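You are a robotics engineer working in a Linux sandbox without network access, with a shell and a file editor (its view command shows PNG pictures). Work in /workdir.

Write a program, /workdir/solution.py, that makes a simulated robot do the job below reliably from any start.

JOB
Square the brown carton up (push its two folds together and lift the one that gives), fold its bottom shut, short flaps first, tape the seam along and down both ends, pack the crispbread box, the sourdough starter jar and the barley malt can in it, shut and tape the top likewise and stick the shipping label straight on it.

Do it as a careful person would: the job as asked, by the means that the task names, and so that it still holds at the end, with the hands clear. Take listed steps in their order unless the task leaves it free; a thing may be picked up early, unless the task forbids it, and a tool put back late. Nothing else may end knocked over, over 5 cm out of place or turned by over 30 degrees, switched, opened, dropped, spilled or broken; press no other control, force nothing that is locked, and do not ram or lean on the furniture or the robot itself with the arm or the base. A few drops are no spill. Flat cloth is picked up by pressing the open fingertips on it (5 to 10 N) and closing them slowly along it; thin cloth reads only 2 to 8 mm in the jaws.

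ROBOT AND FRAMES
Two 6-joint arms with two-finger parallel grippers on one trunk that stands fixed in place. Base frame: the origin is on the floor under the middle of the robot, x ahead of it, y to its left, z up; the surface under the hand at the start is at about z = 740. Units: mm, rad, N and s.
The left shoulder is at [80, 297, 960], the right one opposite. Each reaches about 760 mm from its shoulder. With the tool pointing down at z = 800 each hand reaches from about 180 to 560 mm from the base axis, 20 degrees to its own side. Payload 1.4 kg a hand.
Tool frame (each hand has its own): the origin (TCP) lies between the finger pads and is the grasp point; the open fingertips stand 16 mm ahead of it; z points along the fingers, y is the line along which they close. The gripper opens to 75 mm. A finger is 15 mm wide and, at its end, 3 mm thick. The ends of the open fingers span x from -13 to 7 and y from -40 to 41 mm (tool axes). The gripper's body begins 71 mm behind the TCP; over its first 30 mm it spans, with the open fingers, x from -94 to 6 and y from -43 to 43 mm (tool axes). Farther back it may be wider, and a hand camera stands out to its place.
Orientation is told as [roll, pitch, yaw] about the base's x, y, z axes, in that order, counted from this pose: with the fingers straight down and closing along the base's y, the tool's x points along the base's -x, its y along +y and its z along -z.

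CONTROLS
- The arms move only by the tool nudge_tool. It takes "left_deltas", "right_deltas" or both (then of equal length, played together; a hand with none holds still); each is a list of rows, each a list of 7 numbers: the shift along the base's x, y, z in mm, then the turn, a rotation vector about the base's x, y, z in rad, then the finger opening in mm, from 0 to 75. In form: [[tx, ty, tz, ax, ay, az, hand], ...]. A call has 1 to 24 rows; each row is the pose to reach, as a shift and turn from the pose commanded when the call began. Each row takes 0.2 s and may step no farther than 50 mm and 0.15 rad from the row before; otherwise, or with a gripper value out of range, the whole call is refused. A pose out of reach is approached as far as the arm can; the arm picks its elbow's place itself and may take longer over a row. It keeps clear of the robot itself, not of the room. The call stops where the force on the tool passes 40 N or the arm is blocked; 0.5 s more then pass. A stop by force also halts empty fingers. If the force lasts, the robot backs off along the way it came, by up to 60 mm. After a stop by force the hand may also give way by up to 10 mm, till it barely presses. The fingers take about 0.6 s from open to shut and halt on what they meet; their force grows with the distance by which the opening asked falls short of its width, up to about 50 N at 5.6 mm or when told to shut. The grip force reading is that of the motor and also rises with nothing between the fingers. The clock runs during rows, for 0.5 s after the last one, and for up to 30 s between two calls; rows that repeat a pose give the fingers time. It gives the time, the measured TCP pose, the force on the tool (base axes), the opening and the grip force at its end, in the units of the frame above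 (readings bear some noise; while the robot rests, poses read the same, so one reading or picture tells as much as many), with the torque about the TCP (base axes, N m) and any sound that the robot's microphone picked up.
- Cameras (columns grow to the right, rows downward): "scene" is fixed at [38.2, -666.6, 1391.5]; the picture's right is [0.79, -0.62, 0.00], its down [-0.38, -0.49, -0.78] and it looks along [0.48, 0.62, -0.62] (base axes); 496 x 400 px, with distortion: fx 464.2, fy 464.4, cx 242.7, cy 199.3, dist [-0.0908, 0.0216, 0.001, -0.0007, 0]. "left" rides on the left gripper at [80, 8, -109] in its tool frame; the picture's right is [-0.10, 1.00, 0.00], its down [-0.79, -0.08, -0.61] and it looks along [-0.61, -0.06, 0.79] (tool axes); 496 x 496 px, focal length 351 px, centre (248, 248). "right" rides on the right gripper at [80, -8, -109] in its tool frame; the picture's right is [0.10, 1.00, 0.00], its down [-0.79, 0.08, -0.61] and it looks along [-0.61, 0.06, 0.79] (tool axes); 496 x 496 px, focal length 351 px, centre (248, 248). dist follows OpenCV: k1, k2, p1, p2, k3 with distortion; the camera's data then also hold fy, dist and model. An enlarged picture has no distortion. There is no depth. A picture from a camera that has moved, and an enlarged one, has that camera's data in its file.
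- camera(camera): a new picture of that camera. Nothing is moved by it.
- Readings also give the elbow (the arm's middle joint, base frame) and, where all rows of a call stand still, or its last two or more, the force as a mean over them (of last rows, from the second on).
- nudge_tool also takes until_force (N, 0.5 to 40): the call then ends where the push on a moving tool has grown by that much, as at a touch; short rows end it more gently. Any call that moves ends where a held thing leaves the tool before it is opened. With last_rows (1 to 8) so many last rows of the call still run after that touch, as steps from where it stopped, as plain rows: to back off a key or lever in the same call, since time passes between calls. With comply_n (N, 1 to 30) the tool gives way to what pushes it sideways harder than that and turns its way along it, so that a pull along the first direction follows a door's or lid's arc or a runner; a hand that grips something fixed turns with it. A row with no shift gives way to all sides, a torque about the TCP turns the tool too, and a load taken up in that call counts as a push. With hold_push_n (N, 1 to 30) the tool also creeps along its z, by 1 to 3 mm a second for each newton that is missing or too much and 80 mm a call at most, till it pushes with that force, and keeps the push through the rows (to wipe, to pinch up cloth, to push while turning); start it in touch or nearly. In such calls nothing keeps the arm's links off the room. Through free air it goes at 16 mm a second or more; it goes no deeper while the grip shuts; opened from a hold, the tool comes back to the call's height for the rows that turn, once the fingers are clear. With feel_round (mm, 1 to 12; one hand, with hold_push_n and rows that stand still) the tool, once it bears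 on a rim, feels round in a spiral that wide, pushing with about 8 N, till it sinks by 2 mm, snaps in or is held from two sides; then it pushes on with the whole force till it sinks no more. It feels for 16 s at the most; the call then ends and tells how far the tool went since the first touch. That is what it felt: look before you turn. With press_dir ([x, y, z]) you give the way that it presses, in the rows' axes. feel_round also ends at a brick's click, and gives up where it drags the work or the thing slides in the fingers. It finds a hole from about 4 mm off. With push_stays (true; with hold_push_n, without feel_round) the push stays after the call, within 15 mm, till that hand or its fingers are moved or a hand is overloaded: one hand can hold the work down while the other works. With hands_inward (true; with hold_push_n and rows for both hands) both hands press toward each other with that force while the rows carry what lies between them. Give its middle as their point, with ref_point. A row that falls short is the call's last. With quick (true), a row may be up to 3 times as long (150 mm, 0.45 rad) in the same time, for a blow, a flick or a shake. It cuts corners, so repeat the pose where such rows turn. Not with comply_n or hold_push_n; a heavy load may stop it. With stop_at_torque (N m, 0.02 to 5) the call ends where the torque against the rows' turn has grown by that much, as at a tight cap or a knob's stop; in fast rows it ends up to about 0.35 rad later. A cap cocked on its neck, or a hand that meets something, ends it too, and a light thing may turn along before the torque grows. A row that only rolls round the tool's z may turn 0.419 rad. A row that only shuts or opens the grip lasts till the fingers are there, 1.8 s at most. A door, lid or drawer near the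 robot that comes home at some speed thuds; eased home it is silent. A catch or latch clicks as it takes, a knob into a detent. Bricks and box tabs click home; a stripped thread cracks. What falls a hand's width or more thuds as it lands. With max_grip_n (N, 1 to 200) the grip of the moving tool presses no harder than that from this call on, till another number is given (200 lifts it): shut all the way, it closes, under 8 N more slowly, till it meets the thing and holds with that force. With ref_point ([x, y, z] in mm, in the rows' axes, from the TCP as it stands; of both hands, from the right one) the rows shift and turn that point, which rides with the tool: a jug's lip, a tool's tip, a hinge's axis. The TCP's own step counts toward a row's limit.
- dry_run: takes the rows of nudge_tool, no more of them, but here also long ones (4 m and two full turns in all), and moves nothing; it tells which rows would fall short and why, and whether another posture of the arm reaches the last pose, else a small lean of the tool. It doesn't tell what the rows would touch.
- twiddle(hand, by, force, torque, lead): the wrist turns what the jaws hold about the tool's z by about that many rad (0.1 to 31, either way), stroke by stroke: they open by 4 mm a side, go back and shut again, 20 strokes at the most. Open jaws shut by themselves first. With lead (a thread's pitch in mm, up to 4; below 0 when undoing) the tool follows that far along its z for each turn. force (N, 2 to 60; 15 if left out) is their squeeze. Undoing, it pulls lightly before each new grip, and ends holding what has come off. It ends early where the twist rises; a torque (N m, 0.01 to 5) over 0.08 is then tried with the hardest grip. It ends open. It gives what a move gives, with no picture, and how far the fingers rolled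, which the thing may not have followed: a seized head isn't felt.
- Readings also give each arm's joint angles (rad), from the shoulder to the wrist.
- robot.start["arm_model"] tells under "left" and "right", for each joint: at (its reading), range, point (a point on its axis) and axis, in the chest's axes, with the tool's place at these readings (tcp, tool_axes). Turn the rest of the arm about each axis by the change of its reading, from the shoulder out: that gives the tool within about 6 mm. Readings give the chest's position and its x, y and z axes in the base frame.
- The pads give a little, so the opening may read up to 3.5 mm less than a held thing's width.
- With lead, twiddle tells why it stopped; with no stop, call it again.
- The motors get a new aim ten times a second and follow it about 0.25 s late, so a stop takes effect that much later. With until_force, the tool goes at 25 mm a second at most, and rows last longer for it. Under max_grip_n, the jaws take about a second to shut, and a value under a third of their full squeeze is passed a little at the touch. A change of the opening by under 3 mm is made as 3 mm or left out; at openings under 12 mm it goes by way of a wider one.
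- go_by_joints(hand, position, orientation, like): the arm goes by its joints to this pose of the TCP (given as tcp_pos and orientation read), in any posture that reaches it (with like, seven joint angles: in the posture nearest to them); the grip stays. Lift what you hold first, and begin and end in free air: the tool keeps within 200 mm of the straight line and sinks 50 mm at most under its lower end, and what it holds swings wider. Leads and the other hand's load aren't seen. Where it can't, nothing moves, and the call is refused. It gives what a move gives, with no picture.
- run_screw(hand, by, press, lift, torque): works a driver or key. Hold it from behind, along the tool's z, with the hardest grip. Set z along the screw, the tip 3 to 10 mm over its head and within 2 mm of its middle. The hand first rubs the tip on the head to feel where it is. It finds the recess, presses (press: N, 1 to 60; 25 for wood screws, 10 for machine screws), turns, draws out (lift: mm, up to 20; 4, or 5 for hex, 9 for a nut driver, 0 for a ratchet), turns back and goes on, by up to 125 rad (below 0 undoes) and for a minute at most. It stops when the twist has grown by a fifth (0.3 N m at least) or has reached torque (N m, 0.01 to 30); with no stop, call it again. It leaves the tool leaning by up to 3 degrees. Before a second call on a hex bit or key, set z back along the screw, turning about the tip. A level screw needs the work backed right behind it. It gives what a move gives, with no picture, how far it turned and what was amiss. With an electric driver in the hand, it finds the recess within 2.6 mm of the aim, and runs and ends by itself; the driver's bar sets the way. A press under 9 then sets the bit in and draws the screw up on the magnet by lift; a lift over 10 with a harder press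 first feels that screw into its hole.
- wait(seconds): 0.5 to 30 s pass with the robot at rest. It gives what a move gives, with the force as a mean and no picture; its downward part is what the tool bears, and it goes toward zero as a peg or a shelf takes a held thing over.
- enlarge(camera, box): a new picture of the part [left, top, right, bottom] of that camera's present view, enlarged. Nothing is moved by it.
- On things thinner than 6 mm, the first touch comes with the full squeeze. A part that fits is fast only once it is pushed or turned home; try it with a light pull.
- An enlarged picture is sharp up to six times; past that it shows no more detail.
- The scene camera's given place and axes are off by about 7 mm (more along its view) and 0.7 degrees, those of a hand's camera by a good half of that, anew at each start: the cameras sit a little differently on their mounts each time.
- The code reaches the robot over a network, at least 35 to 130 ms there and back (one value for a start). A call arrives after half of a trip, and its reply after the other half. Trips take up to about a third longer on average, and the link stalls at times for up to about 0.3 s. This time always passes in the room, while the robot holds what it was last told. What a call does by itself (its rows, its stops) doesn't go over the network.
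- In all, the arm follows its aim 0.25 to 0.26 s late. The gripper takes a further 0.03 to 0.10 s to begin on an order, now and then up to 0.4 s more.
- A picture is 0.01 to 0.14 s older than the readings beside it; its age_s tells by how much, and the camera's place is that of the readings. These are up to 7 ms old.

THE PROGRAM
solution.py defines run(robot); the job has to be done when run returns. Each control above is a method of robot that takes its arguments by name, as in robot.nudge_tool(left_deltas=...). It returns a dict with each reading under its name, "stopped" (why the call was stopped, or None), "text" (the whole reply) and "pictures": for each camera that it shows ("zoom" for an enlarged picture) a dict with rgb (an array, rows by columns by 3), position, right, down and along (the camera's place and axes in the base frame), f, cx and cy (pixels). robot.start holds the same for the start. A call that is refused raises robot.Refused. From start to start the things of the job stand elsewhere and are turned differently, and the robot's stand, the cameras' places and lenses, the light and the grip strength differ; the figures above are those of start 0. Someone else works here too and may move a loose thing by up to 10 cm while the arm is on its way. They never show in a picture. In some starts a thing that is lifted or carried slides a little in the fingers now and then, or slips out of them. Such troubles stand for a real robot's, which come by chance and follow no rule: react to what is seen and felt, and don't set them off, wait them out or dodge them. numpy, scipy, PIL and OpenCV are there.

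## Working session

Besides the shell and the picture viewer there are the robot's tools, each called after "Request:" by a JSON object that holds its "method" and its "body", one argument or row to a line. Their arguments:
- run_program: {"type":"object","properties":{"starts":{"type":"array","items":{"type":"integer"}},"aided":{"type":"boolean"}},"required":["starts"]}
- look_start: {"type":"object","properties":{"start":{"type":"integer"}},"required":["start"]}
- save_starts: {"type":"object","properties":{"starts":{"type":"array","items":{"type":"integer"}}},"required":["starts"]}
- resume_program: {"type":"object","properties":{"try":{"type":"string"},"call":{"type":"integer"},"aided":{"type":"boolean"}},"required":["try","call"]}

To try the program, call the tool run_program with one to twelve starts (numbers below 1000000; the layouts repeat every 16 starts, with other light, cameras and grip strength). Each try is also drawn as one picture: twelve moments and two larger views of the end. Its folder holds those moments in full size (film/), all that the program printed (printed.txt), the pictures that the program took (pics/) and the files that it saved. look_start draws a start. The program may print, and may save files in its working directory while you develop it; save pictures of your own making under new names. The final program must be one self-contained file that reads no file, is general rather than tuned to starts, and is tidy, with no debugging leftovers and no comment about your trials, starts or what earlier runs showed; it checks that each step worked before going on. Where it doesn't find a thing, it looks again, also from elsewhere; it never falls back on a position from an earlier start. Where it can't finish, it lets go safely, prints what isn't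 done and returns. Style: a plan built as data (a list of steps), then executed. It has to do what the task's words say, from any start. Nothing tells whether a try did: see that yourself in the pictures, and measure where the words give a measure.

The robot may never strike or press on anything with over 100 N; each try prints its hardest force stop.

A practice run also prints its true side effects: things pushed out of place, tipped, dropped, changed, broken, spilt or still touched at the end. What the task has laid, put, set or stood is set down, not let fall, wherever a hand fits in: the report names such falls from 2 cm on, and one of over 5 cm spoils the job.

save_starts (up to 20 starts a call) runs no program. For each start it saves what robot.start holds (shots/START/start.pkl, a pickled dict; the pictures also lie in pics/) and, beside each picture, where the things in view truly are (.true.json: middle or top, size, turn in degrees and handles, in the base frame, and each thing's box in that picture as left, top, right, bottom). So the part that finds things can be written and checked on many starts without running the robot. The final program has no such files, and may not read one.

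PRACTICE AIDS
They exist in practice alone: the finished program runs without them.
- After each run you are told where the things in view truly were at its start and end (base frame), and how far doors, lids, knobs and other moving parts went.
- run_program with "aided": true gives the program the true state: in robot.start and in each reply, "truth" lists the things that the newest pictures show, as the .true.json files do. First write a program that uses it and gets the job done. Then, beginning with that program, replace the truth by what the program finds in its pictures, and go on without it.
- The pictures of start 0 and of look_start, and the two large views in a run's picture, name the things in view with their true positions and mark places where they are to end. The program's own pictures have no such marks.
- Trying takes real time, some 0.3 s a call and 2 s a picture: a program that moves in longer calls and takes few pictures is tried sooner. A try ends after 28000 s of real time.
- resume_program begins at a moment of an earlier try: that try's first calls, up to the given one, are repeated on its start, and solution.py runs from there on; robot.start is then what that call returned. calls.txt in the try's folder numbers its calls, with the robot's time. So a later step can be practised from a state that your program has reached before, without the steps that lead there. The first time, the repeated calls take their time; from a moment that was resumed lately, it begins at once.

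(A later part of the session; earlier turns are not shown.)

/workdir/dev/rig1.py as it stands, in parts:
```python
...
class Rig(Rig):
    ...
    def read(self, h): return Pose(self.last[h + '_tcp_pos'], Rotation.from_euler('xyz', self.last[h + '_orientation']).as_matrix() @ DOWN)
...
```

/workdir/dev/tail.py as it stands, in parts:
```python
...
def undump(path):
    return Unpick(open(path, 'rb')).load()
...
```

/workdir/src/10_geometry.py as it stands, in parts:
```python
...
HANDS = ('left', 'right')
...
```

```bash
cd /workdir && cat src/50_bench.py src/60_goods.py
```

```text
# ---------------------------------------------------------------- the work bench

LOOKOUT = {hand: Pose((330, 290 * SIDE[hand], 1035), down(-3 * SIDE[hand], 20)) for hand in HANDS}
# Postures (x, y, z, yaw, lean, side, as for the left hand) from which the cameras show the arms' errors.
POSTURES = ((400, 150, 1020, -25, 16, 0), (430, 140, 900, -85, 5, 0), (440, 170, 930, 20, 5, -40),
            (330, 110, 880, -35, 35, 0), (470, 150, 900, -110, -5, 25))


def mirrored(x, y, z, yaw, lean, side):
    return {hand: Pose((x, y * s, z), down(yaw * s, lean, side * s)) for hand, s in SIDE.items()}


def still(stage):
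    """The stage without its forces."""
    return {hand: Way(way.pose, way.gap, pace=way.pace) for hand, way in stage.items()}


class Bench:
    """What is known of the table and the things on it, with the means to look at them and to get about."""

    def __init__(self, robot):
        self.arms = Arms(robot)
        self.eyes = Eyes(self.arms)
        self.things = {}
        self.edge = self.ends = self.site = self.flat_site = self.gun_home = None
        self.held = {}
        self.packed = {}

    @property
    def carton(self):
        return self.things['carton']

    def put(self, thing):
        self.things[thing.name] = thing
        return thing

    def hold(self, hand, thing, pose):
        """The hand has the thing, at that pose in tool axes."""
        self.things.pop(thing.name, None)
        self.held[hand] = thing.moved(pose)
        balls = np.column_stack([pose(thing.balls[:, :3]), thing.balls[:, 3]])
        self.arms.load[hand] = Load(thing.weight, pose(20 * X if thing.name == GUN.name else 0 * X), balls)

    def release(self, hand, pose=None):
        thing = self.held.pop(hand)
        self.arms.load[hand] = Load()
        if pose is not None:
            self.put(thing.moved(pose))

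    def lift(self, hand, height):
        self.arms.run({hand: Way(self.arms.aim(hand).shifted(height * Z), pace=8)})

    def blocks(self, without=()):
        """The table, what stands beside and behind it, and the things on it."""
        if self.ends is None:
            room = (((150, -900, 0), (1200, 900, 830)), ((0, 450, 0), (1200, 900, 2000)),
                    ((0, -900, 0), (1200, -450, 920)), ((620, -900, 0), (1200, 900, 1200)))
            return [block(Pose(), *corners) for corners in room]
        right, left = self.ends
        room = (((self.edge - 10, -900, 0), (1200, 900, TABLE - 10)), ((0, left + 110, 0), (1200, 1200, 2000)),
                ((0, -1200, 0), (1200, right - 100, 910)), ((max(650, self.edge + 370), -220, 0), (1200, 220, 1100)))
        return [block(Pose(), *corners) for corners in room] + \
            [part for name, thing in self.things.items() if name not in without for part in thing.blocks()]

    def ease(self, stages, without=()):
        """The least free distance (mm) that these stages leave, a joint near its end counting as little."""
        router, worst = Router(self.arms, self.blocks(without)), 60.0
        for stage in stages:
            joints = {hand: joints_for(hand, way.pose) for hand, way in stage.items()}
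            for hand, (q, room) in joints.items():
                other = joints[OTHER[hand]][0] if len(joints) == 2 else None
                worst = min(worst, 150 * room - 5)
                if room > 0:
                    worst = min(worst, router.clearance(hand, q, other, stage[hand].gap))
        return float(worst)

    def go(self, targets, pace=45.0):
        """Brings hands through free air to their targets, each a pose or a Way whose gap is set on arrival."""
        self.arms.regain()
        ways = {hand: target if isinstance(target, Way) else Way(target) for hand, target in targets.items()}
        stages = Router(self.arms, self.blocks()).stages({hand: way.pose for hand, way in ways.items()}, pace)
        self.arms.run(*stages, {hand: Way(way.pose, way.gap, rest=1) for hand, way in ways.items()})

    def watching(self, hand, point, distance, swings=(0, 20, -20, 40, -40)):
        """A free pose from which the hand's camera has a point well in view."""
        ways = []
        for rise in (50, 40, 62):
            for swing in swings:
                yaw = bearing(point - FOOT[hand]) - swing * SIDE[hand]
                R = down(yaw, 70 - rise)
                eye = point + distance * (sin(rise) * Z - cos(rise) * heading(yaw))
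                ways.append(Way(Pose(eye - R @ vec(80, 0, -109), R), 75))
                if self.ease([{hand: ways[-1]}]) > 25:
                    return ways[-1]
        return max(ways, key=lambda way: self.ease([{hand: way}]))

    def views(self, thing, hands):
        views = [self.eyes.hand_view(hand) for hand in hands]
        return views + [self.eyes.scene_view(thing.pose.p, 150 + thing.girth / 2.5)]

    def find(self, thing, views):
        """The thing wherever on the table these views show it, or None."""
        taken = [other.block() for name, other in self.things.items() if name != thing.name]
        taken.append(block(Pose(), (0, -900, 0), ((self.edge or 300) + 10, 900, 1000)))
        turns = [0] if thing.round_one else np.arange(0, thing.period, 8)
        best = None
        for guess in self.eyes.patches(thing, views, taken):
            guess = self.eyes.search(guess, views[:7], min(100.0, thing.girth / 7), turns, 9)
            found = self.eyes.fit(guess, views, (20, 14, 10, 7, 5, 3, 2), learn=False)
            if found and (best is None or found.match > best.match):
                best = found
            if best and best.match > 0.65:
                break
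        return best

    def measure(self, thing, views):
        """The thing where it was expected or near there, or None."""
        found = self.eyes.fit(thing, views, learn=False)
        if found is None or found.match < 0.65:
            turns = [0] if thing.round_one else np.arange(-40, 41, 8)
            other = self.eyes.fit(self.eyes.search(thing, views, 126, turns, 9), views, learn=False)
            if other and (found is None or other.match > found.match + 0.05):
                found = other
        return found and self.eyes.fit(found, views, (3, 2))

    def look(self, thing, hands=HANDS):
        """Measures a thing from where the hands are; if that fails, they look again from elsewhere."""
        found = self.measure(thing, self.views(thing, hands))
        free = [hand for hand in HANDS if hand not in self.held]
        for poses in (LOOKOUT, mirrored(*POSTURES[0]), HOME):
            if found is None:
                self.go({hand: Way(poses[hand], 75) for hand in free})
                views = [self.eyes.hand_view(hand) for hand in free] + [self.eyes.scene_view(vec(480, 0, TABLE), 1100)]
                found = self.measure(thing, views) or self.find(thing, views)
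        if found is None:
            raise Trouble(f'the {thing.name} is not to be seen')
        return self.put(found)

    def inspect(self, carton=None):
        """The free hands stand back and measure the carton."""
        carton = carton or self.carton
        self.put(carton)
        free = [hand for hand in HANDS if hand not in self.held]
        self.go({hand: self.watching(hand, carton.pose.p, 330) for hand in free})
        return self.look(carton, free)


def calibrate(bench, views):
    """Finds the flat carton, and from it the errors of the arms and cameras."""
    arms, eyes, reaches = bench.arms, bench.eyes, (35, 25, 18, 12, 8, 5, 3, 2, 2)
    slots = np.array([(-35, side * y, 4.5) for side in (1, -1) for y in range(60, 120, 5)])
    for guess in list(eyes.patches(Carton().posed(), views[:5], [])):
        arms.errors, arms.doubt = first_errors()
        carton = eyes.fit(eyes.search(guess, views[2:5], 96, np.arange(0, 180, 6), 12), views, reaches)
        if carton and carton.match > 0.65:
            poses = [carton.pose.turned(Z, angle) for angle in (0, 180)]
            carton = carton.posed(min(poses, key=lambda pose: np.nanmean(eyes.shade(views, pose(slots), 'light'))))
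            arms.errors, arms.doubt = first_errors()
            return eyes.fit(carton, views, reaches) or carton
    raise Trouble('the flat carton is not to be seen')


def survey(bench):
    """Finds everything on the table, and the errors of the arms and cameras."""
    eyes, views = bench.eyes, []
    bench.things, bench.ends = {}, None
    for poses in (LOOKOUT, HOME, *[mirrored(*posture) for posture in POSTURES]):
        bench.go({hand: Way(pose, 75) for hand, pose in poses.items()})
        views += [eyes.hand_view(hand) for hand in HANDS]
        if poses is HOME:
            views.append(eyes.scene_view(vec(480, 0, TABLE), 1100))
    bench.go(HOME)
    bench.put(calibrate(bench, views))
    lines = np.array([[(x, y, TABLE) for y in range(-400, 400, 10)] for x in range(170, 420, 5)])
    light = np.array([eyes.shade([view], lines, 'light') for view in views])
    steps = np.nanmean(np.abs(light[:, 2:] - light[:, :-2]).clip(0, 0.1), (0, 2))
    bench.edge = float(lines[1 + np.nanargmax(steps), 0, 0])
    for thing in (GUN, FEEDER, *GOODS):
        found = bench.find(thing, views)
        if found is None:
            raise Trouble(f'the {thing.name} is not to be seen')
        views.append(eyes.scene_view(found.pose.p, 150 + thing.girth / 4))
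        bench.put(eyes.fit(found, views, (5, 3, 2)) or found)
    sides = np.concatenate([thing.footprint()[:, 1] for thing in bench.things.values()])
    bench.ends = sides.min(), sides.max()
    bench.site = vec(max(450.0, bench.edge + 95), 0, TABLE)
    bench.gun_home = bench.things[GUN.name].pose


# ---------------------------------------------------------------- taking and setting down

HOVER = 45.0


def backed_off(pose, distance=HOVER):
    return pose.shifted(-distance * pose.R[:, 2])


def hand_for(thing):
    return 'left' if thing.pose.p[1] > 0 else 'right'


def grips_on(thing, leans):
    """Tool poses, in the thing's axes, that take it by its top."""
    yaws, shifts = (range(0, 360, 20), (0,)) if thing.round_one else ((0, 180), (0, -22))
    return [Pose(shift * heading(yaw) + (thing.high[2] - 20) * Z, down(yaw, lean))
            for lean in leans for yaw in yaws for shift in shifts]


def grip_ease(bench, hand, thing, grip):
    pose = thing.pose * grip
    return bench.ease([{hand: Way(pose, 75)}, {hand: Way(backed_off(pose), 75)}], without=[thing.name])


def take(bench, hand, thing, grip, width, gap=75.0):
    """Closes the hand on a thing, after a last look from just above it."""
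    arms = bench.arms
    for _ in range(4):
        bench.go({hand: Way(backed_off(thing.pose * grip), gap)})
        seen = bench.look(thing, [hand])
        moved, thing = (seen.pose * grip).gap_to(backed_off(arms.aim(hand), -HOVER)), seen
        if moved[0] < 12 and moved[1] < 0.15:
            break
    else:
        raise Trouble(f'the {thing.name} does not stay put')
    if grip_ease(bench, hand, thing, grip) < -8 and thing.name != GUN.name:
        raise Trouble(f'there is no room for the fingers at the {thing.name}')
    pose = thing.pose * grip
    arms.run({hand: Way(backed_off(pose, HOVER - 12), pace=12)}, {hand: Way(pose, pace=10, rest=1)})
    arms.settle(hand)
    arms.grip(hand, 0, max_grip_n=thing.squeeze)
    if abs(arms.opening(hand) + 1.5 - width) > 7:
        raise Trouble(f'the fingers have missed the {thing.name}')
    bench.hold(hand, thing, arms.pose(hand).inv() * thing.pose)


def set_down(bench, hand, pose, gap=75.0, rise=30.0):
    """Lowers what the hand holds from just above that pose, opens the fingers and draws them back."""
    arms, thing = bench.arms, bench.held[hand]
    tool = pose * thing.pose.inv()
    arms.run({hand: Way(tool.shifted(rise / 3 * Z), pace=12)})
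    arms.settle(hand)
    arms.run({hand: Way(tool, force=-(1.5 + thing.weight) * Z, at=thing.pose.p, pace=4, rest=2)})
    bench.release(hand, pose)
    arms.run({hand: Way(tool, gap, rest=3)}, letting_go=True)
    arms.run({hand: Way(backed_off(tool, HOVER + 10), pace=15)})


def move_aside(bench, thing, spot):
    hand = hand_for(thing)
    goals = [lying(*level(spot, thing.pose.p[2]), yaw)
             for yaw in (range(0, 360, 40) if thing.round_one else bearing(spot - FOOT[hand]) + vec(0, 180))]
    grips = sorted(grips_on(thing, (5, 20)), key=lambda grip: -min(25.0, grip_ease(bench, hand, thing, grip)))[:8]
    grip, goal = max(itertools.product(grips, goals), key=lambda pair: min(
        grip_ease(bench, hand, thing, pair[0]), grip_ease(bench, hand, thing.moved(pair[1]), pair[0]), 25.0)
        - 3 * pair[1].gap_to(thing.pose)[1])
    take(bench, hand, thing, grip, 2 * thing.high[1])
    bench.lift(hand, 22)
    bench.go({hand: goal.shifted(22 * Z) * bench.held[hand].pose.inv()}, pace=25)
    set_down(bench, hand, goal)
    bench.look(bench.things[thing.name], [hand])


def clear_place(bench):
    """Chooses where to square the carton up, and moves the goods out of the way of that work."""
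    def rehearsal(site):
        stages, carton, track = [], bench.carton, [bench.carton]
        while not lies_ready(carton, site):
            moves, cartons = flat_shift(carton, site)
            stages, carton, track = stages + moves, cartons[-1], track + cartons
        return stages + squaring(carton), track

    def merit(site):
        stages, track = rehearsal(site)
        rim = np.vstack([carton.footprint() for carton in track[3:]] + [level(site, TABLE + 5)])
        free = [off_block(rim, 0, *bench.things[name].block()) for name in (GUN.name, FEEDER.name)]
        free.append(bench.ease(stages, without=['carton'] + [good.name for good in GOODS]) + 10)
        return min(*free, 20.0) - 0.02 * abs(site[1] + 30)

    bench.flat_site = max((bench.site + y * Y for y in range(-110, 51, 20)), key=merit)
    stages, track = rehearsal(bench.flat_site)
    stages.append({'right': Way(bench.gun_home * GUN_GRIP['right'], 50)})
    balls = np.vstack([np.column_stack([way.pose(on_tool[:, :3]), on_tool[:, 3]]) for stage in stages
                       for hand, way in stage.items() for on_tool in [hand_balls(hand, 40)]])
    swept = [carton.block() for carton in track] + [block(Pose(bench.site), (-200, -220, 0), (200, 260, 200))]

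    def freedom(thing, spots):
        others = [other.block() for name, other in bench.things.items() if name not in (thing.name, 'carton')]
        middles, radii = spots[:, None] + thing.balls[:, :3] @ thing.pose.R.T, thing.balls[:, 3]
        return np.min([off_balls(middles, radii, balls[:, :3], balls[:, 3])]
                      + [off_block(middles, radii, *part) for part in swept], 0), \
            np.min([off_block(middles, radii, *part) for part in others], 0)

    for good in sorted(GOODS, key=lambda good: -abs(bench.things[good.name].pose.p[1])):
        thing = bench.things[good.name]
        hand, now = hand_for(thing), freedom(thing, thing.pose.p[None])[0][0]
        if now > 15:
            continue
        spots = np.array([(x, y, thing.pose.p[2]) for x in np.arange(bench.edge + thing.high[0] + 15, 540, 10)
                          for y in np.arange(bench.ends[0] + 25, bench.ends[1] - 20, 10) if y * SIDE[hand] > 0])
        work, neighbours = freedom(thing.moved(Pose(thing.pose.p)), spots)
        merits = np.minimum(np.minimum(work, 45), neighbours - 5) - 0.03 * np.linalg.norm(spots - thing.pose.p, axis=1)
        if work[np.argmax(merits)] > now + 10:
            move_aside(bench, thing, spots[np.argmax(merits)])
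```

```bash
cd /workdir && cat src/70_carton.py src/80_tape.py src/90_plan.py dev/tail.py dev/exp.py dev/build dev/l dev/see dev/mock dev/dev.py
```

```text
# ---------------------------------------------------------------- squaring the carton up

def leaning(hand, point, yaw, side, lean=8):
    """Tool axes that lean forward as far as it takes to reach a point with the fingertips."""
    while lean < 45 and joints_for(hand, placed(point, down(yaw, lean, side)))[1] < 0.25:
        lean += 4
    return down(yaw, lean, side)


def lies_ready(carton, site):
    return abs(wrap(carton.pose.yaw + 90)) < 7 and norm((carton.pose.p - site)[:2]) < 18


def flat_shift(carton, site):
    """Stages in which two fingertips take the flat carton by opposite edges toward the site, and its track."""
    askew = wrap(carton.pose.yaw + 90)
    if abs(askew) <= 45:
        across, angle = -185 * X, -askew
    else:
        across = max((125.6 * Y, -125.6 * Y, 185 * X, -185 * X), key=lambda v: (carton.pose.R @ unit(v))[1])
        slant = wrap(bearing(carton.pose.R @ across) - 90)
        angle = float(np.clip(math.copysign(36, askew) - askew, -54 - slant, 54 - slant))
    toward_robot = np.cross(Z, unit(across)) * min(max(carton.pose.p[0] - 430, 0), 35 if across[0] else 90)
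    there = Pose(level(site, carton.pose.p[2]), carton.pose.R)
    poses = [carton.pose, carton.pose.toward(there, 0.5), there] + [there.turned(Z, angle * k / 4) for k in range(1, 5)]

    def stage(pose, out, height, force, pace):
        ways = {}
        for hand, s in SIDE.items():
            inward = -s * pose.R @ unit(across)
            point = level(pose(s * across + toward_robot) - (2.5 + out) * inward, TABLE + 2 + height)
            R = leaning(hand, point, 0.6 * wrap(bearing(pose.R @ across) - 90), -12 * s)
            ways[hand] = Way(placed(point, R), 0, force * inward, pace=pace)
        return ways

    return [stage(poses[0], 14, 50, 0, 30), stage(poses[0], 14, 12, 0, 15), stage(poses[0], 12, 0, 0, 5),
            *[stage(pose, 0, 0, 5, 5 if pose is poses[0] else 9) for pose in poses],
            stage(poses[-1], 10, 2, 0, 5), stage(poses[-1], 16, 60, 0, 15)], [carton.moved(pose) for pose in poses]


def approach(bench, plan):
    """Brings the hands to the first stage of a plan made for the carton, and makes sure that it is still there."""
    for _ in range(4):
        carton = bench.carton
        stages = plan(carton)
        bench.go(stages[0])
        if bench.look(carton, list(stages[0])).pose.gap_to(carton.pose)[0] < 10:
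            return plan(bench.carton)
    raise Trouble('the carton does not stay put')


def lay_ready(bench):
    """Slides the flat carton to the site, with a fold toward each hand."""
    for _ in range(6):
        if lies_ready(bench.inspect(), bench.flat_site):
            return
        stages = approach(bench, lambda carton: flat_shift(carton, bench.flat_site)[0])
        bench.arms.run(*stages[:3])
        bench.arms.settle(*HANDS)
        bench.arms.run(*stages[3:])
        bench.put(flat_shift(bench.carton, bench.flat_site)[1][-1])
    raise Trouble('the flat carton does not come round')


HOOK_GAP = 40.0


def squaring(carton):
    """Stages: the left fingertips stop one fold, the right ones push the other, lift it and bend it over."""
    along, middle = heading(carton.pose.yaw), level(carton.pose.p, TABLE)
    axes = {'left': down(carton.pose.yaw + 90, 20, -25), 'right': down(carton.pose.yaw + 90, 8, 30)}
    lower, upper = TIP - HOOK_GAP / 2 * Y, TIP + HOOK_GAP / 2 * Y

    def stop(out, height, force=0.0, pace=5):
        return Way(placed(middle - (190 + out) * along + height * Z, axes['left']), 0, force * along, pace=pace)

    def prise(out, height, force=0.0, pace=4):
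        return Way(placed(middle + (185 + out) * along + height * Z, axes['right'], lower), HOOK_GAP,
                   force * (0.02 * Z - along), lower, pace)

    def hook(fold, force=0.0, weight=0.0, above=0.0, pace=6):
        slope = (HOOK_GAP / 2 - CARD * (1 + cos(fold))) / sin(min(fold, 115))
        inset = np.clip(HOOK_GAP * sin(60) + slope * cos(fold) - CARD * sin(fold), 20, HOOK_GAP / sin(60) - 3)
        point = middle + (35 + WIDE * cos(fold) - inset) * along + (2 * CARD + WIDE * sin(fold) + above) * Z
        return Way(placed(point, axes['right'], upper), HOOK_GAP, -force * along - weight * Z, upper, pace)

    stages = [{'left': stop(6, 50), 'right': prise(16, 50)}, {'left': stop(4, 14, pace=15), 'right': prise(15, 18, pace=15)},
              {'left': stop(0, 2), 'right': prise(14, 7)}, {'left': stop(0, 2), 'right': prise(-10, 9)},
              {'left': stop(0, 2, 30), 'right': prise(-10, 9, 30)},
              {'left': stop(0, 2, 30), 'right': prise(-10, 30, 30, 2)}]
    stages += [{'left': stop(0, 2, force), 'right': hook(fold, force, weight)}
               for fold, force, weight in ((20, 14, 0), (30, 8, 1), (45, 5, 2), (60, 4, 3), (75, 3, 4), (88, 3, 5))]
    stages += [{'left': stop(25, 25, pace=10)}, {'left': stop(25, 150, pace=30)}]
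    stages += [{'right': hook(fold, 1, 4, pace=7)} for fold in (100, 112, 124, 136)]
    stages += [{'right': hook(fold, above=above, pace=8)} for fold, above in ((125, 4), (112, 5), (100, 5), (92, 20), (82, 50))]
    return stages


def square_up(bench):
    arms = bench.arms
    stages = approach(bench, squaring)
    flat = bench.carton
    arms.run(*stages[:3])
    arms.settle(*HANDS)
    arms.run(*stages[3:5], {hand: Way(way.pose, way.gap, way.force, way.at, rest=4) for hand, way in stages[4].items()})
    arms.run(stages[5])
    arms.run(*stages[6:])
    tube = bench.inspect(flat.posed(flat.pose.shifted(-WIDE / 2 * flat.pose.R[:, 0]), 90).doubting(fold=15))
    if abs(tube.fold - 90) > 10:
        raise Trouble('the carton is not square')


# ---------------------------------------------------------------- turning it between two fingertips

def sides_of(carton, axis):
    """The direction, in the carton's axes, of the wall on the left, and that wall's distance from the middle."""
    left = axis * np.sign((carton.pose.R @ axis)[1])
    return left, (LONG if axis[0] else WIDE) / 2 + CARD


def rolling(carton, axis, way, contact, goal):
    """Stages that roll the carton a quarter turn away from the robot (way 1) or toward it (-1), and its last pose.

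    The fingertips press the walls across `axis`, at `contact`: so far ahead of the middle and so far above it.
    """
    left, half = sides_of(carton, axis)
    ahead = unit(np.cross(carton.pose.R @ left, Z))
    corners = carton.pose(carton.slabs().reshape(-1, 3))
    pivot = level(carton.pose.p + way * ahead * np.max((corners - carton.pose.p) @ (way * ahead)), TABLE)
    point = carton.pose.inv()(carton.pose.p + contact[0] * ahead + contact[1] * Z)
    straight = carton.pose.turned(Z, -bearing(ahead), pivot)
    drift = level(goal - straight.turned(Y, 90 * way, pivot).p, 0)

    def pose_at(angle, lift):
        share = min(1.0, angle / 50)
        pose = carton.pose.turned(np.cross(Z, ahead), angle * way, pivot).turned(Z, -share * bearing(ahead), pivot)
        return pose.shifted(share * drift + lift * Z)

    def stage(angle, lift, out, squeeze, weight, pace):
        pose, ways = pose_at(angle, lift), {}
        for hand, s in SIDE.items():
            inward = -s * pose.R @ left
            R = down(bearing(pose.R @ left) - 90, 15 + way * (25 - min(angle, 50)), -35 * s)
            ways[hand] = Way(placed(pose(point) - (half + out) * inward, R), 0, squeeze * inward - weight * Z, pace=pace)
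        return ways

    stages = [stage(0, 15, 30, 0, 0, 30), stage(0, 0, 12, 0, 0, 12), stage(0, 0, 0, 5, 0, 4)]
    stages += [stage(angle, lift, 0, 5, 0, 12) for angle, lift in ((10, 6), (25, 12), (40, 17), (50, 17))]
    stages += [stage(angle, 0, 0, 5, 1.5, 6) for angle in (60, 70, 80, 90)]
    return stages + [stage(90, 0, 8, 0, 0, 4), stage(90, 5, 35, 0, 0, 12)], pose_at(90, 0)


def roll_over(bench, axis, way, contact, shift):
    """Rolls the carton a quarter turn."""
    goal = bench.site + shift
    stages = approach(bench, lambda carton: rolling(carton, axis, way, contact, goal)[0])
    bench.arms.run(*stages)
    bench.inspect(bench.carton.posed(rolling(bench.carton, axis, way, contact, goal)[1]).doubting(fold=5))


# ---------------------------------------------------------------- the tape gun

GUN_GRIP = {'right': Pose((-100, HANDLE_Y, 2), tool_axes(vec(sin(35), 0, -cos(35)), -X)),
            'left': Pose((-45, HANDLE_Y, 0), tool_axes(vec(sin(10), 0, cos(10)), X))}


# ---------------------------------------------------------------- the plan

PLAN = [
    ('find the things', survey, {}),
    ('clear a place for the carton', clear_place, {}),
    ('lay the carton ready', lay_ready, {}),
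    ('square the carton up', square_up, {}),
    ('stand it bottom up', roll_over, dict(axis=X, way=1, contact=(-35, 0), shift=0 * X)),
]


# ================================================================ DEV ONLY
import pickle, sys, time, glob, os, traceback
np.set_printoptions(precision=1, suppress=True, linewidth=170)
sys.modules.setdefault(__name__, sys.modules.get(__name__) or type(sys)(__name__))
class Dev:
    n = 0; truth = {}; seen = set(); log = []; t0 = time.time(); arms = None
def f1(v): return '[' + ' '.join('%.1f' % x for x in np.ravel(v)) + ']'
def note(r):
    Dev.seen = set()
    for t in r.get('truth') or []:
        k = t['name'].replace('brown carton ', ''); Dev.truth[k] = t; Dev.seen.add(k)
_call = Arms.call
def call(self, control, **kw):
    Dev.arms = self
    r = _call(self, control, **kw); Dev.n += 1; note(r)
    for l in r['text'].split('\n'):
        if control not in ('camera', 'enlarge') and l.strip() and not l.startswith(('clock', 'left_', 'right_', 'chest', 'right joints allow', 'left joints allow', 'truth', 'stops so')): print(f'  [{Dev.n}] >>', l[:170])
    return r
Arms.call = call
_rows = Arms.rows_for
def rows_for(self, steps):
    for h in HANDS:
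        rooms = [joints_for(h, s[h].pose) for s in steps if h in s]
        if rooms and min(r for _, r in rooms) < 0.0: q, r = min(rooms, key=lambda a: a[1]); print(f'  !! {h} room {r:.2f} q', ' '.join('%.2f' % x for x in q))
    return _rows(self, steps)
Arms.rows_for = rows_for
class Pick(pickle.Pickler):
    def reducer_override(self, o):
        return NotImplemented
    def persistent_id(self, o):
        if isinstance(o, type) and o.__name__ in globals() and globals()[o.__name__] is o and o.__module__ == __name__: return o.__name__
        if Dev.arms is not None and o is Dev.arms.robot: return 'ROBOT'
class Unpick(pickle.Unpickler):
    def persistent_load(self, k): return Dev.robot if k == 'ROBOT' else globals()[k]
def dump(o, path):
    with open(path, 'wb') as f: Pick(f).dump(o)
def undump(path):
    return Unpick(open(path, 'rb')).load()
def view_state(self):
    d = dict(self.__dict__); d['maps'] = {}; d['rgb'] = np.round(self.rgb - 4).clip(0, 255).astype(np.uint8); return d
def view_set(self, d):
    self.__dict__.update(d); self.rgb = self.rgb.astype(np.float32) + 4
View.__getstate__ = view_state; View.__setstate__ = view_set
def show(tag='', hands=HANDS):
    a = Dev.arms
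    for h in hands:
        m = a.pose(h); g = a.aim(h)
        print(f"[{Dev.n}] {tag} {h[0]} tip={f1(m(TIP))} e={f1(m.p - g.p)} eR={f1(np.degrees(rotvec(m.R @ g.R.T)))} F={f1(a.force(h))} gap={a.opening(h)}")
def true_carton():
    t = Dev.truth; k = [k for k in ('back wall', 'left wall', 'right wall') if k in Dev.seen]
    if not k: return None
    ey = -unit(t[k[0]]['axis']); ex = None
    for f, sg in (('back bottom flap', 1), ('front bottom flap', -1), ('back top flap', -1), ('front top flap', 1)):
        if f in Dev.seen: ex = sg * unit(t[f]['axis'])
    if ex is None: return None
    ex = unit(ex - ey * (ex @ ey)); R = np.column_stack([ex, ey, np.cross(ex, ey)])
    a = t[k[0]]['now'] if k[0] != 'back wall' else 180 - t[k[0]]['now']
    off = {'back wall': vec(75 * cos(a), 0, 75 * sin(a) + 1.75), 'left wall': vec(-110 - 1.75 * sin(a), 0, 1.75 * cos(a)), 'right wall': vec(110 + 1.75 * sin(a), 0, -1.75 * cos(a))}[k[0]]
    return Pose(vec(*t[k[0]]['centre']) - R @ off, R), a
def box(tag=''):
    t = Dev.truth; T = true_carton()
    s = ' '.join(f"{''.join(w[0] for w in k.split())}={t[k]['now']:.0f}{'' if k in Dev.seen else '?'}" for k in sorted(t) if 'now' in t[k] and 'flap' in k and abs(t[k]['now']) > 3)
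    print(f"[{Dev.n}] {tag} true", (f"{f1(T[0].p)} ex{(T[0].R[:,0]*100).round().astype(int)} ey{(T[0].R[:,1]*100).round().astype(int)} yaw {T[0].yaw:.1f} fold {T[1]:.0f}" if T else '-'), s)
def true_of(name):
    for k, t in Dev.truth.items():
        if name in k and 'goal' not in k and 'centre' in t: return f"{t['centre']} y{t.get('yaw')} t{t.get('tilt')}{'' if k in Dev.seen else '(old)'}"
def draw(thing, views, errors):
    out = []
    for v in views:
        im = np.ascontiguousarray((v.rgb - 4).clip(0, 255).astype(np.uint8)); e = v.eye(errors)
        for th in (thing if isinstance(thing, list) else [thing]):
            o = Outline(v, e, th.parts(), 4.0)
            for p in o.uv:
                if 0 <= p[0] < im.shape[1] and 0 <= p[1] < im.shape[0]: cv2.circle(im, (int(p[0]), int(p[1])), 1, (0, 255, 0), -1)
        s = 496 / max(im.shape[:2]); im = cv2.resize(im, None, fx=s, fy=s); c = np.zeros((496, 496, 3), np.uint8); c[:im.shape[0], :im.shape[1]] = im[:496, :496]; out.append(c)
    return out
def sheet(ims, path='/workdir/tmp/a.png', cols=4, scale=1.0):
    cols = min(cols, len(ims)); ims = ims + [0 * ims[0]] * (-len(ims) % cols)
    W = np.vstack([np.hstack(ims[i:i + cols]) for i in range(0, len(ims), cols)])
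    cv2.imwrite(path, cv2.resize(W, None, fx=scale, fy=scale, interpolation=cv2.INTER_AREA)[:, :, ::-1])
def begin(robot):
    sys.stdout = open('log.txt', 'w', buffering=1); Dev.robot = robot; Dev.t0 = time.time(); note(robot.start)
Dev.split = False; Dev.sheets = True; Dev.mock = False
def truth_line(th):
    if th.name == 'carton':
        T = true_carton(); s = f"carton {f1(th.pose.p)} yaw {th.pose.yaw:.1f} fold {th.fold:.0f} flaps {th.flaps.round().astype(int).tolist()}"
        if T: s += f" | err {f1(th.pose.p - T[0].p)} {np.degrees(th.pose.gap_to(T[0])[1]):.1f}deg fold {T[1]:.0f} " + ' '.join(f"{''.join(w[0] for w in k.split()[:2])}={t['now']:.0f}{'' if k in Dev.seen else '?'}" for k, t in sorted(Dev.truth.items()) if 'now' in t and 'flap' in k and abs(t['now']) > 3)
        return s
    k = {'tape gun': 'red tape gun', 'label feeder': 'shipping label'}.get(th.name, th.name); t = Dev.truth.get(k)
    return f"{th.name} {f1(th.pose.p)} yaw {th.pose.yaw:.1f}" + (f" | err {f1(th.pose.p - t['centre'])} yaw {t.get('yaw')} tilt {t.get('tilt')}{'' if k in Dev.seen else ' (old)'}" if t else '')
_measure = Bench.measure
def measure(self, thing, views, *a, **k):
    r = _measure(self, thing, views, *a, **k)
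    print(f'[{Dev.n}] see', (truth_line(r) + f' m={r.match:.2f} moved {r.pose.gap_to(thing.pose)[0]:.0f}') if r else f'{thing.name} NOT FOUND; expected ' + truth_line(thing))
    if Dev.sheets: sheet(draw(r or thing, views, self.arms.errors), f'see{Dev.n:03d}.jpg', scale=0.8)
    return r
Bench.measure = measure
_run = Arms.run
def run_stages(self, *stages, **k):
    contact = any(norm(w.force) > 0 for s in stages for w in s.values())
    if Dev.split and contact and len(stages) > 1:
        for s in stages: _run(self, s, **k); show('', list(s))
    else:
        try: _run(self, *stages, **k)
        finally:
            if not Dev.mock and (contact or Dev.split or len(stages) < 4): show('', [h for h in HANDS if any(h in s for s in stages)])
Arms.run = run_stages
def dev_plan(robot, resume=None, stop=99, plan=None):
    begin(robot); first = 0
    if resume:
        first = resume[1]; bench, Dev.n, Dev.truth = undump(glob.glob(f'/workdir/runs/{resume[0]}*/step{first}.pkl')[0]); Dev.arms = bench.arms
        for name in ('least_match',): pass
    else: bench = Bench(robot); Dev.arms = bench.arms
    plan = plan or PLAN
    for k in range(first, min(stop, len(plan)) + 1):
        bench.arms.reply = {a: b for a, b in bench.arms.reply.items() if a != 'pictures'}
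        dump((bench, Dev.n, Dev.truth), f'step{k}.pkl')
        print(f"== step {k} after call {Dev.n} clock {bench.arms.reply['clock']} real {time.time() - Dev.t0:.0f}", plan[k][0] if k < len(plan) else 'END')
        if k == min(stop, len(plan)): break
        try: plan[k][1](bench, **plan[k][2])
        except Exception: print(traceback.format_exc()[-900:]); break
        if k == 0:
            print('edge', bench.edge, 'ends', f1(bench.ends))
            for th in bench.things.values(): print('  ', truth_line(th), 'm=%.2f' % th.match)
    return bench
def run(robot):
    begin(robot); b = Bench(robot); a = b.arms; Dev.arms = a; Dev.mock = True; D = []; rng = np.random.default_rng(1)
    for P in ((450, 250, 900, 0, 10, 0), (330, 200, 900, -20, 5, 0), (500, 170, 900, -20, 30, -25), (420, 160, 930, 0, 15, -35), (400, 200, 960, -50, 70, 0), (420, 200, 900, -70, 5, 0)):
        T = mirrored(*P)
        if min(joints_for(h, T[h])[1] for h in HANDS) < 0.1: print('skip', P); continue
        b.go(T)
        for k in range(7):
            dq = rng.choice([-1, 1], 6) * rng.uniform(0.015, 0.045, 6) if k % 2 == 0 else -dq
            pace = rng.choice([4, 10]); st = {}
            for h in HANDS: st[h] = Way(tool_at(h, joints_for(h, a.aim(h))[0] + dq), pace=pace, rest=1)
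            a.run(st)
            for h in HANDS:
                q = joints_for(h, a.reading(h))[0]; D.append((h, pace, q, joints_for(h, a.sent[h])[0] - q, a.drag[h].copy(), own_weight(h, q)))
    dump(D, 'fr.pkl')
#!/usr/bin/env python3
"""build [final] : src/*.py (+ dev/tail.py + dev/exp.py) -> solution.py"""
import glob, sys
s=''.join(open(f).read() for f in sorted(glob.glob('/workdir/src/*.py')))
if 'final' not in sys.argv: s+=open('/workdir/dev/tail.py').read()+open('/workdir/dev/exp.py').read()
open('/workdir/solution.py','w').write(s); compile(s,'solution.py','exec'); print(s.count('\n'),'lines')
#!/bin/bash
# l [run-prefix] : print logs
cd /workdir/runs; r=${1:-$(ls | tail -1 | cut -c1-3)}; for d in ${r}*; do echo "#### $d"; cat $d/log.txt | cut -c1-${W:-210}; done
#!/usr/bin/env python3
"""see RUN n1 n2 ... : stack see sheets"""
import sys,glob,cv2,numpy as np,os
d=sorted(glob.glob('/workdir/runs/'+sys.argv[1]+'*'))[-1]; ims=[]
if os.path.exists('/workdir/tmp/a.png'): os.remove('/workdir/tmp/a.png')
for n in sys.argv[2:]:
    im=cv2.imread(f'{d}/see{int(n):03d}.jpg'); cv2.putText(im,n,(5,20),0,.7,(255,255,255),2); ims.append(im)
rows=[[]]
for im in ims:
    if sum(i.shape[1] for i in rows[-1])+im.shape[1]>1600: rows.append([])
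    rows[-1].append(im)
rows=[np.hstack(r) for r in rows]; w=max(r.shape[1] for r in rows)
cv2.imwrite('/workdir/tmp/a.png',np.vstack([np.pad(r,((0,0),(0,w-r.shape[1]),(0,0))) for r in rows]))
#!/usr/bin/env python3
"""dry-run solution.py against an ideal robot (no vision)"""
import sys, os, pickle, re, json, glob, numpy as np
from scipy.spatial.transform import Rotation
G={'__name__':'sol'}; exec(compile(open('/workdir/solution.py').read(),'/workdir/solution.py','exec'),G); globals().update({k:v for k,v in G.items() if not k.startswith('__')})
start=pickle.load(open("/workdir/shots/4/start.pkl",'rb'))
class Robot:
    class Refused(Exception): pass
    def __init__(s):
        s.start=start; s.r=dict(start); s.t=0; s.pics=0; s.mock=True; s.sync(start)
    def sync(s,r): s.r.update({k:v for k,v in r.items() if k.startswith(('left','right'))}); s.c={h:Pose(r[h+'_tcp_pos'],Rotation.from_euler('xyz',r[h+'_orientation']).as_matrix()@DOWN) for h in SIDE}; s.s={h:np.zeros(6) for h in SIDE}
    def out(s,**k):
        for h in SIDE:
            P=tool_at(h,joints_for(h,s.c[h])[0]-s.s[h]*FRICTION)
            s.r[h+'_tcp_pos']=list(P.p); s.r[h+'_orientation']=list(Rotation.from_matrix(P.R@DOWN).as_euler('xyz')); s.r[h+'_joint angles']=list(np.insert(joints_for(h,P)[0],2,0))
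        return {**s.r,'stopped':None,'text':'','pictures':{**start['pictures'],'zoom':start['pictures']['scene']}}
    def nudge_tool(s,**k):
        for h in SIDE:
            rows=k.get(h+'_deltas')
            if rows:
                assert len(rows)<=24; c=s.c[h]; prev=c; s.pics+=1
                for r in rows:
                    P=Pose(c.p+r[:3],from_rotvec(r[3:6])@c.R); d=prev.gap_to(P); assert d[0]<=50 and d[1]<=0.15 and 0<=r[6]<=75,(d,r)
                    s.s[h]=np.clip(s.s[h]+(joints_for(h,P)[0]-joints_for(h,prev)[0])/FRICTION,-1,1); prev=P
                s.c[h]=P; s.r[h+'_finger_gap']=r[6]; n=len(rows)
        s.t+=0.2*n+0.6; return s.out()
    def enlarge(s,**k): s.pics+=1; return s.out()
    camera=enlarge
    def __getattr__(s,n): return lambda **k:s.out()
os.makedirs('/workdir/tmp/mock',exist_ok=True); os.chdir('/workdir/tmp/mock'); so=sys.stdout; r=Robot()
try: G['run'](r)
finally:
    sys.stdout=so; print('mock: calls',G['Dev'].n,'pictures',r.pics,'sim s',round(r.t)); print(''.join(l for l in open('log.txt') if '!!' in l or '-v' in sys.argv),end='')
"""offline: exec(open('dev/dev.py').read()) loads the current sources + tail"""
import glob as _g
__name__='sol'
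for _f in sorted(_g.glob('/workdir/src/*.py'))+['/workdir/dev/tail.py']: exec(compile(open(_f).read(),_f,'exec'))
Dev.robot=None
```

```bash
cd /workdir && grep -rh "out of reach" runs/*/log.txt | sort | uniq | cut -c1-260 | head -12; grep -rh "out of reach" runs/038*/calls.txt | head -3 | cut -c1-400; W=200 dev/l 038_start10 | tail -60
```

```text
  !! out of reach left -0.018 q [ 0.2   1.14  0.5   1.56  0.94 -0.39]
  !! out of reach left -0.019 q [-0.04  0.86  1.07  1.51  0.97 -0.05]
  !! out of reach left -0.075 q [ 0.2   1.2   0.38  1.62  0.94 -0.39]
  !! out of reach left -0.21 q [0.01 0.98 0.9  1.64 0.96 0.01]
  !! out of reach left -0.23 q [0.01 0.98 0.77 1.77 0.96 0.01]
  !! out of reach right -0.078 q [0.33 1.04 0.76 1.47 0.87 0.4 ]
  !! out of reach right -0.091 q [ 0.5  -0.61  2.35  0.65  2.18 -2.14]
  !! out of reach right -0.158 q [0.33 1.07 0.59 1.62 0.87 0.4 ]
  >> right hand out of reach, approached as far as the arm can: row 12 (row 12: the arm would meet the robot's body; short by 4.0 mm and 0.035 rad)
  >> right hand out of reach, approached as far as the arm can: row 7 (row 7: the arm would meet the other arm; short by 9.0 mm and 0.017 rad)
  [80] >> right hand out of reach, approached as far as the arm can: row 6 (row 6: the arm would meet the robot's body; short by 8.0 mm and 0.017 rad)
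edge 355.0 ends [-397.6 446.7]
   carton [571.3 172.2 746.1] yaw 5.6 fold 2 flaps [[0, 0, 0, 0], [0, 0, 0, 0]] | err [-0.2 1.3 -0.1] 0.1deg fold 2  m=0.98
   tape gun [716.6 -327.5 769.0] yaw 3.1 | err [1.6 1.5 0.0] yaw 4.0 tilt 0 (old) m=0.65
   label feeder [619.2 385.5 815.0] yaw 0.8 | err [-0.8 0.5 0.0] yaw -89.0 tilt 0 m=0.74
   crispbread box [432.6 346.0 773.0] yaw 109.2 | err [-0.4 1.0 0.0] yaw 110.0 tilt 0 m=0.64
   sourdough starter jar [493.6 -192.1 776.0] yaw 0.0 | err [-0.4 -0.1 0.0] yaw 125.0 tilt 0 m=0.85
   barley malt can [505.9 -284.9 775.0] yaw 0.0 | err [-0.1 0.1 0.0] yaw -123.0 tilt 0 m=0.78
== step 1 after call 29 clock 32.7 real 78 clear a place for the carton
[32] see crispbread box [432.0 344.2 773.0] yaw 109.5 | err [-1.0 -0.8 0.0] yaw 110.0 tilt 0 m=0.71 moved 2
[33]  l tip=[436.0 340.0 772.2] e=[2.3 -0.1 1.9] eR=[-0.1 -0.5 0.5] F=[0.3 -0.6 1.6] gap=74.9
[34]  l tip=[434.0 339.5 770.1] e=[0.3 -0.6 -0.2] eR=[-0.2 -0.5 0.6] F=[1.1 1.0 4.6] gap=47.1
[35]  l tip=[427.2 339.0 785.9] e=[-5.9 -1.0 -6.4] eR=[-0.3 1.8 0.5] F=[-0.6 0.8 -5.1] gap=47.1
[37]  l tip=[450.1 420.1 783.9] e=[0.2 0.9 3.7] eR=[0.2 -0.3 0.5] F=[0.1 0.2 1.1] gap=47.1
[38]  l tip=[449.5 420.2 770.5] e=[-0.4 1.0 0.4] eR=[0.2 -0.2 0.5] F=[0.7 0.3 5.9] gap=47.1
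[39]  l tip=[450.8 420.7 769.3] e=[0.8 1.5 -0.9] eR=[0.3 -0.6 0.6] F=[0.4 0.7 1.9] gap=74.9
[40]  l tip=[439.8 416.3 818.7] e=[-4.8 -0.9 -6.1] eR=[-0.3 1.7 0.9] F=[1.1 0.5 -3.0] gap=74.9
[42] see crispbread box [446.5 421.6 773.0] yaw -162.3 | err [1.5 2.6 0.0] yaw -162.0 tilt 0 m=0.98 moved 4
[45] see barley malt can [506.0 -284.3 775.0] yaw 0.0 | err [0.0 0.7 0.0] yaw -123.0 tilt 0 m=0.79 moved 1
[46]  r tip=[513.3 -284.8 777.4] e=[2.9 1.1 3.0] eR=[-0.1 -0.8 -0.5] F=[-0.4 0.4 2.7] gap=74.9
[47]  r tip=[513.4 -285.6 777.1] e=[3.0 0.3 2.7] eR=[-0.2 -0.8 -0.6] F=[-0.1 -0.1 3.9] gap=51.3
[48]  r tip=[504.6 -285.9 788.5] e=[-5.0 0.0 -7.7] eR=[-0.3 1.7 -0.5] F=[-0.2 -0.6 -3.9] gap=51.3
[50]  r tip=[402.1 -353.6 787.0] e=[-1.3 0.2 -0.1] eR=[0.1 -0.0 0.5] F=[0.9 0.3 0.9] gap=51.3
[51]  r tip=[402.8 -353.6 777.6] e=[-0.5 0.3 0.5] eR=[0.1 -0.1 0.5] F=[0.4 -0.1 5.8] gap=51.3
[52]  r tip=[403.8 -354.0 775.6] e=[0.3 -0.1 -1.5] eR=[0.1 -0.2 0.5] F=[-0.3 -0.3 1.3] gap=74.9
[53]  r tip=[395.6 -351.7 827.8] e=[-2.3 0.2 -3.9] eR=[0.3 1.0 0.6] F=[0.3 0.5 -2.5] gap=74.9
[55] see barley malt can [395.3 -349.4 775.0] yaw 0.0 | err [-0.7 2.6 0.0] yaw -122.0 tilt 0 m=0.82 moved 3
[58] see sourdough starter jar [494.9 -191.5 776.0] yaw -0.0 | err [0.9 0.5 0.0] yaw 125.0 tilt 0 m=0.92 moved 1
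[59]  r tip=[501.0 -186.5 779.6] e=[1.6 4.9 3.2] eR=[0.6 -0.6 -0.4] F=[0.3 0.2 2.6] gap=74.9
[60]  r tip=[500.8 -186.7 777.0] e=[1.4 4.7 0.6] eR=[0.6 -0.6 -0.4] F=[-0.2 -0.3 4.1] gap=53.6
[61]  r tip=[492.3 -189.0 788.4] e=[-6.4 2.5 -9.8] eR=[-0.0 1.9 -0.4] F=[0.2 -0.3 -4.8] gap=53.6
[63]  r tip=[522.5 -319.4 789.9] e=[-0.6 -1.5 2.9] eR=[-0.3 -0.4 0.3] F=[0.5 -0.7 0.9] gap=53.6
[64]  r tip=[523.4 -320.1 777.4] e=[0.3 -2.2 0.4] eR=[-0.3 -0.4 0.3] F=[-0.9 0.4 5.4] gap=53.6
[65]  r tip=[524.4 -320.5 776.4] e=[1.3 -2.6 -0.6] eR=[-0.4 -0.6 0.3] F=[1.6 0.2 0.8] gap=74.5
[66]  r tip=[514.8 -320.0 823.6] e=[-2.5 -1.6 -8.1] eR=[-0.3 1.1 0.3] F=[0.0 0.8 -3.0] gap=74.5
[68] see sourdough starter jar [518.4 -319.9 776.0] yaw -0.0 | err [1.4 2.1 0.0] yaw 125.0 tilt 0 m=0.85 moved 3
== step 2 after call 68 clock 109.7 real 158 lay the carton ready
[72] see carton [572.1 171.7 746.1] yaw 5.4 fold 2 flaps [[0, 0, 0, 0], [0, 0, 0, 0]] | err [0.6 1.1 -0.5] 0.3deg fold 2  m=0.95 moved 1
[76] see carton [572.4 171.8 746.1] yaw 5.4 fold 2 flaps [[0, 0, 0, 0], [0, 0, 0, 0]] | err [1.0 1.3 -0.5] 0.3deg fold 2  m=0.99 moved 0
[77]  l tip=[472.9 301.9 745.0] e=[3.2 -0.8 2.9] eR=[-0.3 -0.8 0.2] F=[0.7 1.1 2.1] gap=0.0
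[77]  r tip=[497.7 25.6 747.3] e=[1.5 1.7 5.2] eR=[0.4 -0.6 -0.0] F=[-3.9 -3.0 2.0] gap=0.0
  [80] >> right hand out of reach, approached as far as the arm can: row 6 (row 6: the arm would meet the robot's body; short by 8.0 mm and 0.017 rad)
[80]  l tip=[506.1 123.3 748.6] e=[-7.4 -4.0 -53.4] eR=[-0.7 0.4 -0.7] F=[-10.3 2.3 1.5] gap=0.0
[80]  r tip=[291.1 -36.1 741.1] e=[10.4 5.8 -61.0] eR=[0.5 -0.9 -0.9] F=[3.4 2.7 -3.1] gap=0.0
  [81] >> stopped in row 3 (left hand): the force on the tool passed its limit at 40 N (the readings are from after the stop); the commanded pose is now the measured one
 "solution.py", line 1360, in lay_ready
    if lies_ready(bench.inspect(), bench.flat_site):
                  ~~~~~~~~~~~~~^^
  File "solution.py", line 1147, in inspect
    self.go({hand: self.watching(hand, carton.pose.p, 330) for hand in free})
    ~~~~~~~^^^^^^^^^^^^^^^^^^^^^^^^^^^^^^^^^^^^^^^^^^^^^^^^^^^^^^^^^^^^^^^^^^
  File "solution.py", line 1085, in go
    self.arms.run(*stages, {hand: Way(way.pose, way.gap, rest=1) for hand, way in ways.items()})
    ~~~~~~~~~~~~~^^^^^^^^^^^^^^^^^^^^^^^^^^^^^^^^^^^^^^^^^^^^^^^^^^^^^^^^^^^^^^^^^^^^^^^^^^^^^^^
  File "solution.py", line 1586, in run_stages
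    try: _run(self, *stages, **k)
         ~~~~^^^^^^^^^^^^^^^^^^^^
  File "solution.py", line 437, in run
    raise Trouble(reply['stopped'].split(';')[0])
<run_path>.Trouble: stopped in row 3 (left hand): the force on the tool passed its limit at 40 N (the readings are from after the stop)
```

```bash
cd /workdir && cat > tmp/fr2.py <<'E'
exec(open('dev/dev.py').read())
for s in (10,21):
    D=undump(glob.glob(f'runs/040_start{s}*/fr.pkl')[0])
    for h in HANDS:
        out=[]
        for j in range(6):
            d=[x for x in D if x[0]==h and abs(x[4][j])>0.99]
            y=np.array([x[3][j] for x in d])*1000; dr=np.array([x[4][j] for x in d]); w=np.array([x[5][j] for x in d])
            f=[6.5,11+1.7*abs(w),17.5,21.5,19.5,15.5][j]; b=[0,.55,.45,0,0,0][j]*w
            A=np.column_stack([dr*f,np.ones(len(y))]); c=np.linalg.lstsq(A,y-b,rcond=None)[0]
            out.append('%.2f %+.1f sd %.1f/%.1f'%(c[0],c[1],np.std(y-b-A@c),np.sqrt(np.mean((y-b-dr*f)**2))))
        print(s,h[0],' | '.join(out))
E
python3 tmp/fr2.py
```

```text
10 l 0.89 -0.4 sd 1.5/1.7 | 1.03 +1.1 sd 2.5/2.9 | 1.07 -2.1 sd 4.0/4.8 | 0.87 +0.3 sd 4.0/5.0 | 1.03 -0.4 sd 2.4/2.5 | 0.85 +1.0 sd 2.8/3.8
10 r 1.10 -0.3 sd 1.8/1.9 | 1.04 -0.4 sd 3.0/3.1 | 0.95 +0.5 sd 3.3/3.4 | 0.92 -1.6 sd 3.0/3.7 | 1.08 -0.5 sd 2.3/2.9 | 1.00 -0.5 sd 2.6/2.7
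21 l 1.12 +0.7 sd 2.7/2.9 | 0.97 -1.9 sd 3.1/3.7 | 0.96 +2.6 sd 4.4/5.2 | 1.04 -3.3 sd 3.6/5.0 | 0.92 +0.4 sd 2.8/3.3 | 1.07 +0.7 sd 3.5/3.7
21 r 0.96 +0.3 sd 2.4/2.4 | 0.97 +1.2 sd 3.3/3.6 | 0.87 -1.0 sd 4.4/5.0 | 1.13 -1.0 sd 4.8/5.7 | 0.88 -0.3 sd 2.4/3.4 | 1.07 +0.2 sd 3.4/3.5
```

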